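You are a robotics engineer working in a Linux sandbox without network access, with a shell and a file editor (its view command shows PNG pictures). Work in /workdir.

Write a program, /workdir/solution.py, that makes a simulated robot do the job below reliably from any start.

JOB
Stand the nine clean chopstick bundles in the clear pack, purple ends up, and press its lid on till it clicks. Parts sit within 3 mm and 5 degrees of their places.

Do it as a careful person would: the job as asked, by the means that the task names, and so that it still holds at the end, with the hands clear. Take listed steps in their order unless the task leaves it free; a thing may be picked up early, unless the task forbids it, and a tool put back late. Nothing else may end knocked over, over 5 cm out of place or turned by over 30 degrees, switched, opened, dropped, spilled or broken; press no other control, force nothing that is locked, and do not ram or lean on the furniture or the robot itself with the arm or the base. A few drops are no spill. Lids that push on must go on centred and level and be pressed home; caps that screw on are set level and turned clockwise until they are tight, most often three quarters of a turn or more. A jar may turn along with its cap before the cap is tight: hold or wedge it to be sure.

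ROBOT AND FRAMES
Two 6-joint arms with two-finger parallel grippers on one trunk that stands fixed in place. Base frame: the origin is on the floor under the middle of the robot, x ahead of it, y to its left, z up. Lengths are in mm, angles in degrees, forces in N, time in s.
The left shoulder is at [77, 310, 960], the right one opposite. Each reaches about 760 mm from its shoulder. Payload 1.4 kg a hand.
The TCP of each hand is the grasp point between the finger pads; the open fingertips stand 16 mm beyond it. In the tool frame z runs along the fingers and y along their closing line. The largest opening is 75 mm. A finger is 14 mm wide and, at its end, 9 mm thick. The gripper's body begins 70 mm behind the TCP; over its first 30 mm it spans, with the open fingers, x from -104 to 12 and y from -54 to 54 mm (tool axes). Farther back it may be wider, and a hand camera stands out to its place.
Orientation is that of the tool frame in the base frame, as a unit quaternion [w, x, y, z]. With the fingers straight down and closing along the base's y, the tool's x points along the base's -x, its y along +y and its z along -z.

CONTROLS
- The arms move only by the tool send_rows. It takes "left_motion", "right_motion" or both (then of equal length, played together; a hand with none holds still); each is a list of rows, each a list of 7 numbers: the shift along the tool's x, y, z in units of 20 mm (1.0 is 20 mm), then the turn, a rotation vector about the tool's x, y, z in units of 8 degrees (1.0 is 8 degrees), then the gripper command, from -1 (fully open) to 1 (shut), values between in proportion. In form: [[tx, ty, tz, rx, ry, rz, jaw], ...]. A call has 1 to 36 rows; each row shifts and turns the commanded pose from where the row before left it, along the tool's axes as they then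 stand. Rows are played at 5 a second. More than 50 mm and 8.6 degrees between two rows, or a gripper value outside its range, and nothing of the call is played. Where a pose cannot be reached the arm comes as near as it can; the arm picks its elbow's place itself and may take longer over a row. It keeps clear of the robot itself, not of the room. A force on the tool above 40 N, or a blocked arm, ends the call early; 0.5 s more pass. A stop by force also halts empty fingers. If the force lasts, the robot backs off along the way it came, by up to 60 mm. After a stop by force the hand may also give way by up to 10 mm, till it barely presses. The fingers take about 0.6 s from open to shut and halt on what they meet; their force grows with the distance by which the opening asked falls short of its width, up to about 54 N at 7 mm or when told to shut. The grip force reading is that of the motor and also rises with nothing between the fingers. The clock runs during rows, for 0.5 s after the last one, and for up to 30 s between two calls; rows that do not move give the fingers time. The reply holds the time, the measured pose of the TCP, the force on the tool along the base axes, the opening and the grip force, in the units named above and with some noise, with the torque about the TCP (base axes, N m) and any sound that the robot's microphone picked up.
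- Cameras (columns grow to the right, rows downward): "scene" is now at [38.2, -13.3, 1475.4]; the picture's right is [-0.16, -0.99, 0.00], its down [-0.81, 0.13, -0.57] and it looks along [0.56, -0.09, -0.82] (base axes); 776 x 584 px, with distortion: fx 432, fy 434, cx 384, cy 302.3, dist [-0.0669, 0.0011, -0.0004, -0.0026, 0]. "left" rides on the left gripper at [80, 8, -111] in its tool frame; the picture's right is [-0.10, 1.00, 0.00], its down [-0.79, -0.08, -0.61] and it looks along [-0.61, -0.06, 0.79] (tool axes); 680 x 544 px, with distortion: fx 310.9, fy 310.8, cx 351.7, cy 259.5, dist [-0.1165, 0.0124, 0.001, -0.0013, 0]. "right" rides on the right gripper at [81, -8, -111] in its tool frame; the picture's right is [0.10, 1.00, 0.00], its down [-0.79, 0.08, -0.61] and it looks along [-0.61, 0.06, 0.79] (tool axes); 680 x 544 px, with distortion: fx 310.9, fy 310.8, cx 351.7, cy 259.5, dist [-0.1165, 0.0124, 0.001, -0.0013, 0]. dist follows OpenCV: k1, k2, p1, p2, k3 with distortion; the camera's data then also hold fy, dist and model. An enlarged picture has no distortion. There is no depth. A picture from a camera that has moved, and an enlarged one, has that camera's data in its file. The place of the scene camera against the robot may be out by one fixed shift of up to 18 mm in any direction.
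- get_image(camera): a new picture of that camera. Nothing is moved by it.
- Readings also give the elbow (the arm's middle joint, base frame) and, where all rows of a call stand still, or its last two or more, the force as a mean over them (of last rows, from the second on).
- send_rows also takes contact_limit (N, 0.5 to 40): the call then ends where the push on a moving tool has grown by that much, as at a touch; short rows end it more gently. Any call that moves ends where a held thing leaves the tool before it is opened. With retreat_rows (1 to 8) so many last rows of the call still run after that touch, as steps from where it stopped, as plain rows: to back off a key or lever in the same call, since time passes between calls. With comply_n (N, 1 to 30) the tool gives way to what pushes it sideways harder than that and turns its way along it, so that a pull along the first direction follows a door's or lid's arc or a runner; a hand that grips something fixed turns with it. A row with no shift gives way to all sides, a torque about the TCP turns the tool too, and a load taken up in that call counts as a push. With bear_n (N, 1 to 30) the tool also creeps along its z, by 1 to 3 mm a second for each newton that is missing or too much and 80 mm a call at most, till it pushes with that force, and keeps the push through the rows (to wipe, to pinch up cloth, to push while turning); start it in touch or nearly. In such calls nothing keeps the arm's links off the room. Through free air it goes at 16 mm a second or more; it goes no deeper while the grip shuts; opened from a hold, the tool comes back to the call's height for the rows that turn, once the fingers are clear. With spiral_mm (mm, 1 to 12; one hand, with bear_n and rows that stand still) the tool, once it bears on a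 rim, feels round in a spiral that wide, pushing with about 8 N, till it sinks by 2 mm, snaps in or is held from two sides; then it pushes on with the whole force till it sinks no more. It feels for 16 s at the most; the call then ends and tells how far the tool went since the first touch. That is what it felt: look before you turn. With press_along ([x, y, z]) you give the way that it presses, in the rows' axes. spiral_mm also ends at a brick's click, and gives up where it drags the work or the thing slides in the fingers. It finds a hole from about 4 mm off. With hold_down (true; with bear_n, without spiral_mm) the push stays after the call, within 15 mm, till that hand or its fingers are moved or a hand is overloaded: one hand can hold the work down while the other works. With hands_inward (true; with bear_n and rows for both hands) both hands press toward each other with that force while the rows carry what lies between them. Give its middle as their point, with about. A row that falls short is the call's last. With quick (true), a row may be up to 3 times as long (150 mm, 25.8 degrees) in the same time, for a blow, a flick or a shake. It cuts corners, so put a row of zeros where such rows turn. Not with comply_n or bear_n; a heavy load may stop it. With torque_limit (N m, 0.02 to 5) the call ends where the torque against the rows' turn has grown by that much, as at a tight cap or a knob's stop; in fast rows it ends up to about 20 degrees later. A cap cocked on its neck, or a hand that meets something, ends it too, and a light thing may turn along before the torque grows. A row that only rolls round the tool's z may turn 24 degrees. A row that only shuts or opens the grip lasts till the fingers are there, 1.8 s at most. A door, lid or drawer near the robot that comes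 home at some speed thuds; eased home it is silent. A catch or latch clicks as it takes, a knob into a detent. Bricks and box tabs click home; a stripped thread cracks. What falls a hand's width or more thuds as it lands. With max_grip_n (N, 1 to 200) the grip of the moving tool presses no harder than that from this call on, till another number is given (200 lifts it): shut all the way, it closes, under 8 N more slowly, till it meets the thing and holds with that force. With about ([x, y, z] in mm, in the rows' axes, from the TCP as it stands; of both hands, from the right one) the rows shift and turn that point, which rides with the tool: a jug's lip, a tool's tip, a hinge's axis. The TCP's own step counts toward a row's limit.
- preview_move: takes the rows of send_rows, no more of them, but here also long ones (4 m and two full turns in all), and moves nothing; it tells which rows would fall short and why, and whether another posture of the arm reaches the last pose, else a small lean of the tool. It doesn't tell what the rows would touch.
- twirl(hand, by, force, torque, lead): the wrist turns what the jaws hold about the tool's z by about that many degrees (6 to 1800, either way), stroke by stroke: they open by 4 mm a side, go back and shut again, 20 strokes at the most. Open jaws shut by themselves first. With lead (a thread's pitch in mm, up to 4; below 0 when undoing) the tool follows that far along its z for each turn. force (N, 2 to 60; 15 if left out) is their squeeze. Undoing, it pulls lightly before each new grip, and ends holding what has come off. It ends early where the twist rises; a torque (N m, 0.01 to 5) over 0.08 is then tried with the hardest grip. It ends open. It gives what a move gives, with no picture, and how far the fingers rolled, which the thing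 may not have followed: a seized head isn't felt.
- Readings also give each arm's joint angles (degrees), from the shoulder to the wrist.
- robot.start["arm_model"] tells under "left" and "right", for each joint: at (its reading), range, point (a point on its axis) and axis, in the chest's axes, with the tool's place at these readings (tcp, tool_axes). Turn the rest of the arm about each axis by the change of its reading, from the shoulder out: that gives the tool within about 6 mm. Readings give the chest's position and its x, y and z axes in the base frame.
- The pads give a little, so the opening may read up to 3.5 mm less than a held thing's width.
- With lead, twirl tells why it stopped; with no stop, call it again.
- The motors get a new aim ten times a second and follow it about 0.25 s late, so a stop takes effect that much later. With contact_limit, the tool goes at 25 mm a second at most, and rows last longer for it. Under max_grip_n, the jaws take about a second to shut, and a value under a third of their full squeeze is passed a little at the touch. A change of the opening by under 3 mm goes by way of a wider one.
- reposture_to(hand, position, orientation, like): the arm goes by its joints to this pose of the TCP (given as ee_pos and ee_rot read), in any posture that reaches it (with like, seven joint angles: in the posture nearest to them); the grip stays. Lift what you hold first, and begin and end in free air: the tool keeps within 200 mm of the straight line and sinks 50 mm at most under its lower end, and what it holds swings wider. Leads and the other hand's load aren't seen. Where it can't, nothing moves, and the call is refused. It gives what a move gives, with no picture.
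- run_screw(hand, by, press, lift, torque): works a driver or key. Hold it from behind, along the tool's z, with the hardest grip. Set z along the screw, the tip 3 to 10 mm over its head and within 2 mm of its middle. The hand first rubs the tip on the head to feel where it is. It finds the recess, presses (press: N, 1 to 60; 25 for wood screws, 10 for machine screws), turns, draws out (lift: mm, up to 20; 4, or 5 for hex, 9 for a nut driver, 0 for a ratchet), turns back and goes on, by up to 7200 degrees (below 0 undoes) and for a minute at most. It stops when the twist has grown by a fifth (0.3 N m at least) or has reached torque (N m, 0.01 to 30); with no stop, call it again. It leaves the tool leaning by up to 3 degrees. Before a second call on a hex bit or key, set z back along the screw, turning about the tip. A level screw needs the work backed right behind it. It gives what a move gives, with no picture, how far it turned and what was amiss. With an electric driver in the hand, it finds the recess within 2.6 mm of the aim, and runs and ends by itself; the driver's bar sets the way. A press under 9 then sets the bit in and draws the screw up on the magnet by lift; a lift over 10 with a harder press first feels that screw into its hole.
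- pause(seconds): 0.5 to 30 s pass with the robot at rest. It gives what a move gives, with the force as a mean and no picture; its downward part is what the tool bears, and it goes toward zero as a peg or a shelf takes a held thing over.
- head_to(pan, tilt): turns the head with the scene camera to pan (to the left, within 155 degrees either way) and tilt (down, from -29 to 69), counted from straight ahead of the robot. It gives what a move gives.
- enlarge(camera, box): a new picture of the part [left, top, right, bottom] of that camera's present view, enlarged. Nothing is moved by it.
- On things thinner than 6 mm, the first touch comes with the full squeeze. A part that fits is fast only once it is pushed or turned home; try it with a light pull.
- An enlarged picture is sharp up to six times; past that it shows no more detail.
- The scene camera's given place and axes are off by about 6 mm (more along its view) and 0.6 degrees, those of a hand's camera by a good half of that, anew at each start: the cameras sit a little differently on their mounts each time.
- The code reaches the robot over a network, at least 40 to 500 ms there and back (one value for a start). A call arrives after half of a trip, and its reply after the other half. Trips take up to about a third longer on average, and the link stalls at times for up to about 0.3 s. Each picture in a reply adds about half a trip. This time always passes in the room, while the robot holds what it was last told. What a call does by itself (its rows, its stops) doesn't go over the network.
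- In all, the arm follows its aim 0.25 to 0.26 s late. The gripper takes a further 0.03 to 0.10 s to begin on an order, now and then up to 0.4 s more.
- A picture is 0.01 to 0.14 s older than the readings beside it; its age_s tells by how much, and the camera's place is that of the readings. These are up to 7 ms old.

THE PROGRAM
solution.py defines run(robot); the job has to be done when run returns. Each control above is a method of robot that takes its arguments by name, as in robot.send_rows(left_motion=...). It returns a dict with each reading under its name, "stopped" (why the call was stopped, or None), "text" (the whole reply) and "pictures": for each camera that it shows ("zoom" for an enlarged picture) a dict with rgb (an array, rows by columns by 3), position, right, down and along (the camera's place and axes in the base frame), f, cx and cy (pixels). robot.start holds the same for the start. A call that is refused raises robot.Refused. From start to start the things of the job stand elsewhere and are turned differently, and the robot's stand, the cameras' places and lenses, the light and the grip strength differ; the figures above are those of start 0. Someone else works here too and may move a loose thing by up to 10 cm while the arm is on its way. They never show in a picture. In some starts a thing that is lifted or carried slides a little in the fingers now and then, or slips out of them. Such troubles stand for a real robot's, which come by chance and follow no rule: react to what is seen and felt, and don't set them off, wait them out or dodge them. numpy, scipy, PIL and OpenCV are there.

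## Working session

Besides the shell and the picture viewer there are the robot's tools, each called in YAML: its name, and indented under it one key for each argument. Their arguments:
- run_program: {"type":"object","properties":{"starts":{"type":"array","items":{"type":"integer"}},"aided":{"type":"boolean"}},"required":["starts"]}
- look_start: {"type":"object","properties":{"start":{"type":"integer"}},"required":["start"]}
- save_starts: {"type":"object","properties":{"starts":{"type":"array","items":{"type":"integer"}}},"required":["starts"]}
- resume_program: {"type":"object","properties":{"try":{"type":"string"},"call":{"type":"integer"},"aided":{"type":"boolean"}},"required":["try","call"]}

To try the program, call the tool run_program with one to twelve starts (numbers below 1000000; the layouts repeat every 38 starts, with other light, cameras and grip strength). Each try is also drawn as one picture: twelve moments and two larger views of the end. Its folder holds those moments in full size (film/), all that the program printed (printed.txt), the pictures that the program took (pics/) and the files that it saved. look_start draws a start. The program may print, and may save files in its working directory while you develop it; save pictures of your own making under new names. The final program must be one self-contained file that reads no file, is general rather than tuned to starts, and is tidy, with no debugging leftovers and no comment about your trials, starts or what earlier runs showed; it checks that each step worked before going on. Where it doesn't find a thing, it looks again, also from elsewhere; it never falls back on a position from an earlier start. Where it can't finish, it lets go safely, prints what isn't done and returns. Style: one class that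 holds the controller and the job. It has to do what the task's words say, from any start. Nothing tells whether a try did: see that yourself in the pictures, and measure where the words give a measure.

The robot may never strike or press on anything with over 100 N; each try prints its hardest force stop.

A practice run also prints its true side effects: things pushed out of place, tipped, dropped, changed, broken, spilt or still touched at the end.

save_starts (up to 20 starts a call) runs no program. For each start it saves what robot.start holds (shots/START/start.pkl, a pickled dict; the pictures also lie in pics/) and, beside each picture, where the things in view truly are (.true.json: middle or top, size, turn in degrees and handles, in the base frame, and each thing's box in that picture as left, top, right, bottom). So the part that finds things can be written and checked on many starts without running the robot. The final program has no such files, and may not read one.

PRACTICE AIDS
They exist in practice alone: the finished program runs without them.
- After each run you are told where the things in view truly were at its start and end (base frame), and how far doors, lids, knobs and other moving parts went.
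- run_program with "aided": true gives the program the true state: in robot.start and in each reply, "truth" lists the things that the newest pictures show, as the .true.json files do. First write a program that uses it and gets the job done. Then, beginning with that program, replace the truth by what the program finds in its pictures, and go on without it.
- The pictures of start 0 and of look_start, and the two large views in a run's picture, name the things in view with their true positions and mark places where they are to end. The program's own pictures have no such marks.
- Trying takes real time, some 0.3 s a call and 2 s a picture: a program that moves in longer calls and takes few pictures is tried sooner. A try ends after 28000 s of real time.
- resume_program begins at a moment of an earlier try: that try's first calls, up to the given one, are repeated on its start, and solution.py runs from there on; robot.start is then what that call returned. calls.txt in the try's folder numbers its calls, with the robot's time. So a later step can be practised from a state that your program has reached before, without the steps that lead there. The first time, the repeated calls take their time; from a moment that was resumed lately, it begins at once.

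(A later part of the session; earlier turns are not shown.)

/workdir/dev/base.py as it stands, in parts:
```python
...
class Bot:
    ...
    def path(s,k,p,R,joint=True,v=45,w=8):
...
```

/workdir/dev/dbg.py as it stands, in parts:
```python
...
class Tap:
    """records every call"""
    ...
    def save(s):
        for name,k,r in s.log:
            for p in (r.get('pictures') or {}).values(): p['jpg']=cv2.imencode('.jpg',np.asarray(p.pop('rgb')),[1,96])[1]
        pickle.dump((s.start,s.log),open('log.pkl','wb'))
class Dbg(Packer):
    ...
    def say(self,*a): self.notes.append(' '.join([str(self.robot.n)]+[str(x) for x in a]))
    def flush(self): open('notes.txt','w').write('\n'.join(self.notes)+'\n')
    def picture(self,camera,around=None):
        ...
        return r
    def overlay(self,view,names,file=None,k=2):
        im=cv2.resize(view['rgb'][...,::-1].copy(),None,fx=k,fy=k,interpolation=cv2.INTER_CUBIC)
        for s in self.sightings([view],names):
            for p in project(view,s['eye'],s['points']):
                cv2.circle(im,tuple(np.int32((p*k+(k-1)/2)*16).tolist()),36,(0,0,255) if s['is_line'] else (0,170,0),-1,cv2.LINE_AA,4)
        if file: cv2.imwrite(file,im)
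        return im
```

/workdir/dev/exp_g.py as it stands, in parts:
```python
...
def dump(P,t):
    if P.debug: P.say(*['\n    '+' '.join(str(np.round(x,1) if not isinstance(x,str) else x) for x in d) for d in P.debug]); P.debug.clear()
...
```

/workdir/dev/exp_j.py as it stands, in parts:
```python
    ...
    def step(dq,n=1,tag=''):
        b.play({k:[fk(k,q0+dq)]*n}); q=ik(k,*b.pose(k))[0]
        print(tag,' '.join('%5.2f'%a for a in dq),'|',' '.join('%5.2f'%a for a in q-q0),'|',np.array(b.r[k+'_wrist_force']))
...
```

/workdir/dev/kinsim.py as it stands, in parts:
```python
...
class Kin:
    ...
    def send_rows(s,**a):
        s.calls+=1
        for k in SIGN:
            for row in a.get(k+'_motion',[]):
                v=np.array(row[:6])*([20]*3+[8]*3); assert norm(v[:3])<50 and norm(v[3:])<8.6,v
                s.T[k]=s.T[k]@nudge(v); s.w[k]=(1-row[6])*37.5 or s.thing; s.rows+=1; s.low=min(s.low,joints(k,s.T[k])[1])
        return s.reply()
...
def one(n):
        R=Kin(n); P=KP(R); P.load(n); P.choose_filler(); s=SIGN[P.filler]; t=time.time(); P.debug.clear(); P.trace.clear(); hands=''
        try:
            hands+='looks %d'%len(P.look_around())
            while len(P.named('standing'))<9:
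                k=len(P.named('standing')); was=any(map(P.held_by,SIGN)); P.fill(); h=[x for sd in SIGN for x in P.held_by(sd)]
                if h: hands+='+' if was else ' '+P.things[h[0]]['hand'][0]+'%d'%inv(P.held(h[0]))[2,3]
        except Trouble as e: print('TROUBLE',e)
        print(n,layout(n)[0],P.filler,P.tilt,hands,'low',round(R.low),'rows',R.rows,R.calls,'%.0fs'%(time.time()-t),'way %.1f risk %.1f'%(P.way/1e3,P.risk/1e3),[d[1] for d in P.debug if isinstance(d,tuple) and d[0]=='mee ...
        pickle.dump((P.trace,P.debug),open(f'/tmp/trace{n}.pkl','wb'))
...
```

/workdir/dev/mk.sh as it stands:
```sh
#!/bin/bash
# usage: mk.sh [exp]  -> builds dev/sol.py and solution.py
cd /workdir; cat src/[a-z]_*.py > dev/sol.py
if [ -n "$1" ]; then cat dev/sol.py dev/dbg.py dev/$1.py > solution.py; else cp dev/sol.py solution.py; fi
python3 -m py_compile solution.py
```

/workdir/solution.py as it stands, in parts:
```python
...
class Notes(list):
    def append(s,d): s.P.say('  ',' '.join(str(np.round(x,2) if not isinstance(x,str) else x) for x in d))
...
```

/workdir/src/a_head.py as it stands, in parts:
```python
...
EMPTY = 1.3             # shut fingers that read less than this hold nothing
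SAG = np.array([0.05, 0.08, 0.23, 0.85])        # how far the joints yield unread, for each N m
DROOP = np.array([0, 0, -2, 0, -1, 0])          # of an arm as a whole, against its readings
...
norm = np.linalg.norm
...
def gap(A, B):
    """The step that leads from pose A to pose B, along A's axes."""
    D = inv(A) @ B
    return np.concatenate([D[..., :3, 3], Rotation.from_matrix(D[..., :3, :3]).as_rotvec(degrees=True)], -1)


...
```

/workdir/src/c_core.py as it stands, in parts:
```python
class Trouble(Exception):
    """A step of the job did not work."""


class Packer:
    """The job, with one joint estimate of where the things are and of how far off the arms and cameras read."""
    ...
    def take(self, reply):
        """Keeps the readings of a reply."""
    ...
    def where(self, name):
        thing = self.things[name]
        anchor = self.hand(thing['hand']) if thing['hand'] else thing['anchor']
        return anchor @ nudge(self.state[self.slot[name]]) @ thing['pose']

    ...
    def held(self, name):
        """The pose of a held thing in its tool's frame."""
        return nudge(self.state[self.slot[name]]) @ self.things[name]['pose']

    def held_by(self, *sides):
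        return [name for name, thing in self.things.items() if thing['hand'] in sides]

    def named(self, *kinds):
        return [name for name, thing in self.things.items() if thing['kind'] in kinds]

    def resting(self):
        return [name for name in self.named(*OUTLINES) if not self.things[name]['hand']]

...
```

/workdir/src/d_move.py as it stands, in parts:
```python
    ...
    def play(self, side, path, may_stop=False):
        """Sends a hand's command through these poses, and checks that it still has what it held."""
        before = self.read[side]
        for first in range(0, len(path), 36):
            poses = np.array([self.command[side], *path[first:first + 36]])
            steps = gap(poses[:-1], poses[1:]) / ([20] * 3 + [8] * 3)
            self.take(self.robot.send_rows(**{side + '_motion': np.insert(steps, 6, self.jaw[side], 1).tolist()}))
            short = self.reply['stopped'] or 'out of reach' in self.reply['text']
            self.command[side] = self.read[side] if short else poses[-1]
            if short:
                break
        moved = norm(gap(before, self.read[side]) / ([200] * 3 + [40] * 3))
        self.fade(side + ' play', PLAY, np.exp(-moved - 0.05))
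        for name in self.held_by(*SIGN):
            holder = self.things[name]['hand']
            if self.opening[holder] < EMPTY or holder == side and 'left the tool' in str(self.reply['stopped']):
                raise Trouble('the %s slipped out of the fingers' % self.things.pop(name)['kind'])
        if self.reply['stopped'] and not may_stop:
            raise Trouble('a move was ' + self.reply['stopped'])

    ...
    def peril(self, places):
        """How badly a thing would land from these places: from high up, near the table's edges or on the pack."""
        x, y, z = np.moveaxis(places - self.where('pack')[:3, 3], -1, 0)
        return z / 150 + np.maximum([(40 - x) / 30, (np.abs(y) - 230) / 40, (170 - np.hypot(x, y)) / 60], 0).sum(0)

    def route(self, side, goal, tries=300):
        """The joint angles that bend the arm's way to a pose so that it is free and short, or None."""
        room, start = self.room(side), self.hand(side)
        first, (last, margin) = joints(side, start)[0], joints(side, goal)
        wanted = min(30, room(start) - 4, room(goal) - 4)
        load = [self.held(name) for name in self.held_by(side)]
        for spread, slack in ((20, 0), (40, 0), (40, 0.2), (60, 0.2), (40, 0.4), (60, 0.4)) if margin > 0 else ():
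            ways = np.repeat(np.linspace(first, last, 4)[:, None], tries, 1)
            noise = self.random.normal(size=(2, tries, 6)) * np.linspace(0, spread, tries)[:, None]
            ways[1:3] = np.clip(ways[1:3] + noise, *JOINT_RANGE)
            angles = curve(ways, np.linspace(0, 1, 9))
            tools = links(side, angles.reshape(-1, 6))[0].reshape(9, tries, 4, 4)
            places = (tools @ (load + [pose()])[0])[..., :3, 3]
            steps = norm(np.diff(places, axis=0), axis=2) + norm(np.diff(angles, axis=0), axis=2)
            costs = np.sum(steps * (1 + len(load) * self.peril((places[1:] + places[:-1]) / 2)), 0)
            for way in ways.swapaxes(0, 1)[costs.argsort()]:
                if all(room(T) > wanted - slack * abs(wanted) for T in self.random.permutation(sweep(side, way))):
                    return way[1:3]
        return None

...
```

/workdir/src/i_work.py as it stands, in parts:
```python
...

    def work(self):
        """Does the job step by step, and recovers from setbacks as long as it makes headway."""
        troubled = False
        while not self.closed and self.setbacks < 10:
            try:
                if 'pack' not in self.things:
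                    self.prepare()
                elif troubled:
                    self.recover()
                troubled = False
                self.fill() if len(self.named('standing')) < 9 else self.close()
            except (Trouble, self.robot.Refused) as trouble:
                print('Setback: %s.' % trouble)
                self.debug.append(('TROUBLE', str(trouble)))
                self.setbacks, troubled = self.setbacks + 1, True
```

run_program:
  starts: [4,39]

```text
start 4: the program ran to its end; ended at 1009 s after 483 calls; force stops 0; side effects: none; picture: runs/026_start4/film.png
truly, at the start (base frame, mm): chopstick bundle middle [491.0, 170.0, 752.0], turned -87.0 degrees; chopstick bundle middle [548.0, 223.0, 752.0], turned -88.0 degrees; chopstick bundle middle [485.0, 283.0, 752.0], turned -90.0 degrees; chopstick bundle middle [504.0, 340.0, 752.0], turned -89.0 degrees; chopstick bundle middle [453.0, 398.0, 752.0], turned -89.0 degrees; chopstick bundle middle [505.0, -73.0, 752.0], turned -87.0 degrees; chopstick bundle middle [490.0, -178.0, 752.0], turned -89.0 degrees; chopstick bundle middle [576.0, -232.0, 752.0], turned -89.0 degrees; chopstick bundle middle [502.0, -319.0, 752.0], turned -74.0 degrees; clear lid middle [666.0, 59.0, 822.0], turned 16.0 degrees; yellow chopstick rest middle [370.0, -405.0, 748.0], turned 5.0 degrees; blue chopstick rest middle [370.0, -475.0, 748.0], turned -6.0 degrees; scrap tray middle [385.0, 645.0, 752.0], turned -90.0 degrees; thumb nut middle [510.0, 525.0, 747.0], turned -90.0 degrees; red chopstick middle [550.0, -417.0, 758.0], turned 0.0 degrees; black chopstick middle [550.0, -445.0, 758.0], turned 0.0 degrees
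truly, at the end (base frame, mm): chopstick bundle middle [466.0, 48.0, 872.0], turned 90.0 degrees; chopstick bundle middle [465.0, 18.0, 872.0], turned -90.0 degrees; chopstick bundle middle [434.0, 18.0, 872.0], turned -90.0 degrees; chopstick bundle middle [405.0, 81.0, 872.0], turned 90.0 degrees; chopstick bundle middle [403.0, 19.0, 872.0], turned -90.0 degrees; chopstick bundle middle [465.0, 81.0, 872.0], turned -90.0 degrees; chopstick bundle middle [436.0, 81.0, 872.0], turned 90.0 degrees; chopstick bundle middle [437.0, 50.0, 872.0], turned -90.0 degrees; chopstick bundle middle [404.0, 49.0, 872.0], turned 90.0 degrees; clear lid middle [436.0, 49.0, 949.0], turned 91.0 degrees; blue chopstick rest middle [370.0, -475.0, 748.0], turned -6.0 degrees; yellow chopstick rest middle [370.0, -405.0, 748.0], turned 5.0 degrees; scrap tray middle [385.0, 645.0, 752.0], turned -90.0 degrees; thumb nut middle [510.0, 525.0, 747.0], turned -90.0 degrees; thumb nut middle [510.0, 575.0, 747.0], turned -90.0 degrees; bamboo case middle [455.0, -715.0, 753.0], turned -90.0 degrees
closed True 9

start 39: the program ran to its end; ended at 956 s after 493 calls; force stops 0; side effects: none; picture: runs/026_start39/film.png
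truly, at the start (base frame, mm): chopstick bundle middle [514.0, -39.0, 752.0], turned -81.0 degrees; chopstick bundle middle [435.0, 22.0, 752.0], turned -91.0 degrees; chopstick bundle middle [412.0, 87.0, 752.0], turned -91.0 degrees; chopstick bundle middle [453.0, 136.0, 752.0], turned -91.0 degrees; chopstick bundle middle [424.0, 192.0, 752.0], turned -89.0 degrees; chopstick bundle middle [420.0, -269.0, 752.0], turned -87.0 degrees; chopstick bundle middle [444.0, -379.0, 752.0], turned -89.0 degrees; chopstick bundle middle [449.0, -439.0, 752.0], turned -91.0 degrees; chopstick bundle middle [467.0, -511.0, 752.0], turned -96.0 degrees; clear lid middle [575.0, -170.0, 822.0], turned 98.0 degrees; yellow chopstick rest middle [320.0, -605.0, 748.0], turned 5.0 degrees; scrap tray middle [335.0, 445.0, 752.0], turned -90.0 degrees; thumb nut middle [460.0, 325.0, 747.0], turned -90.0 degrees; thumb nut middle [460.0, 375.0, 747.0], turned -90.0 degrees; blue chopstick rest middle [320.0, -675.0, 748.0], turned -6.0 degrees; cover clip middle [520.0, 325.0, 749.0], turned -90.0 degrees
truly, at the end (base frame, mm): chopstick bundle middle [419.0, -180.0, 872.0], turned -90.0 degrees; chopstick bundle middle [418.0, -117.0, 872.0], turned -90.0 degrees; chopstick bundle middle [385.0, -179.0, 872.0], turned -91.0 degrees; chopstick bundle middle [384.0, -118.0, 872.0], turned -91.0 degrees; chopstick bundle middle [353.0, -150.0, 872.0], turned -90.0 degrees; chopstick bundle middle [415.0, -148.0, 872.0], turned -90.0 degrees; chopstick bundle middle [388.0, -150.0, 872.0], turned 90.0 degrees; chopstick bundle middle [354.0, -181.0, 872.0], turned -89.0 degrees; chopstick bundle middle [354.0, -117.0, 872.0], turned 90.0 degrees; clear lid middle [386.0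, -149.0, 949.0], turned 90.0 degrees; scrap tray middle [335.0, 445.0, 752.0], turned -90.0 degrees; yellow chopstick rest middle [320.0, -605.0, 748.0], turned 5.0 degrees; element cover middle [420.0, 500.0, 747.0], turned -90.0 degrees; blue chopstick rest middle [320.0, -675.0, 748.0], turned -6.0 degrees; thumb nut middle [460.0, 375.0, 747.0], turned -90.0 degrees; spoilt bundle middle [433.0, -324.0, 752.0], turned -89.0 degrees
Setback: the bundle is not where it was.
closed True 9
```

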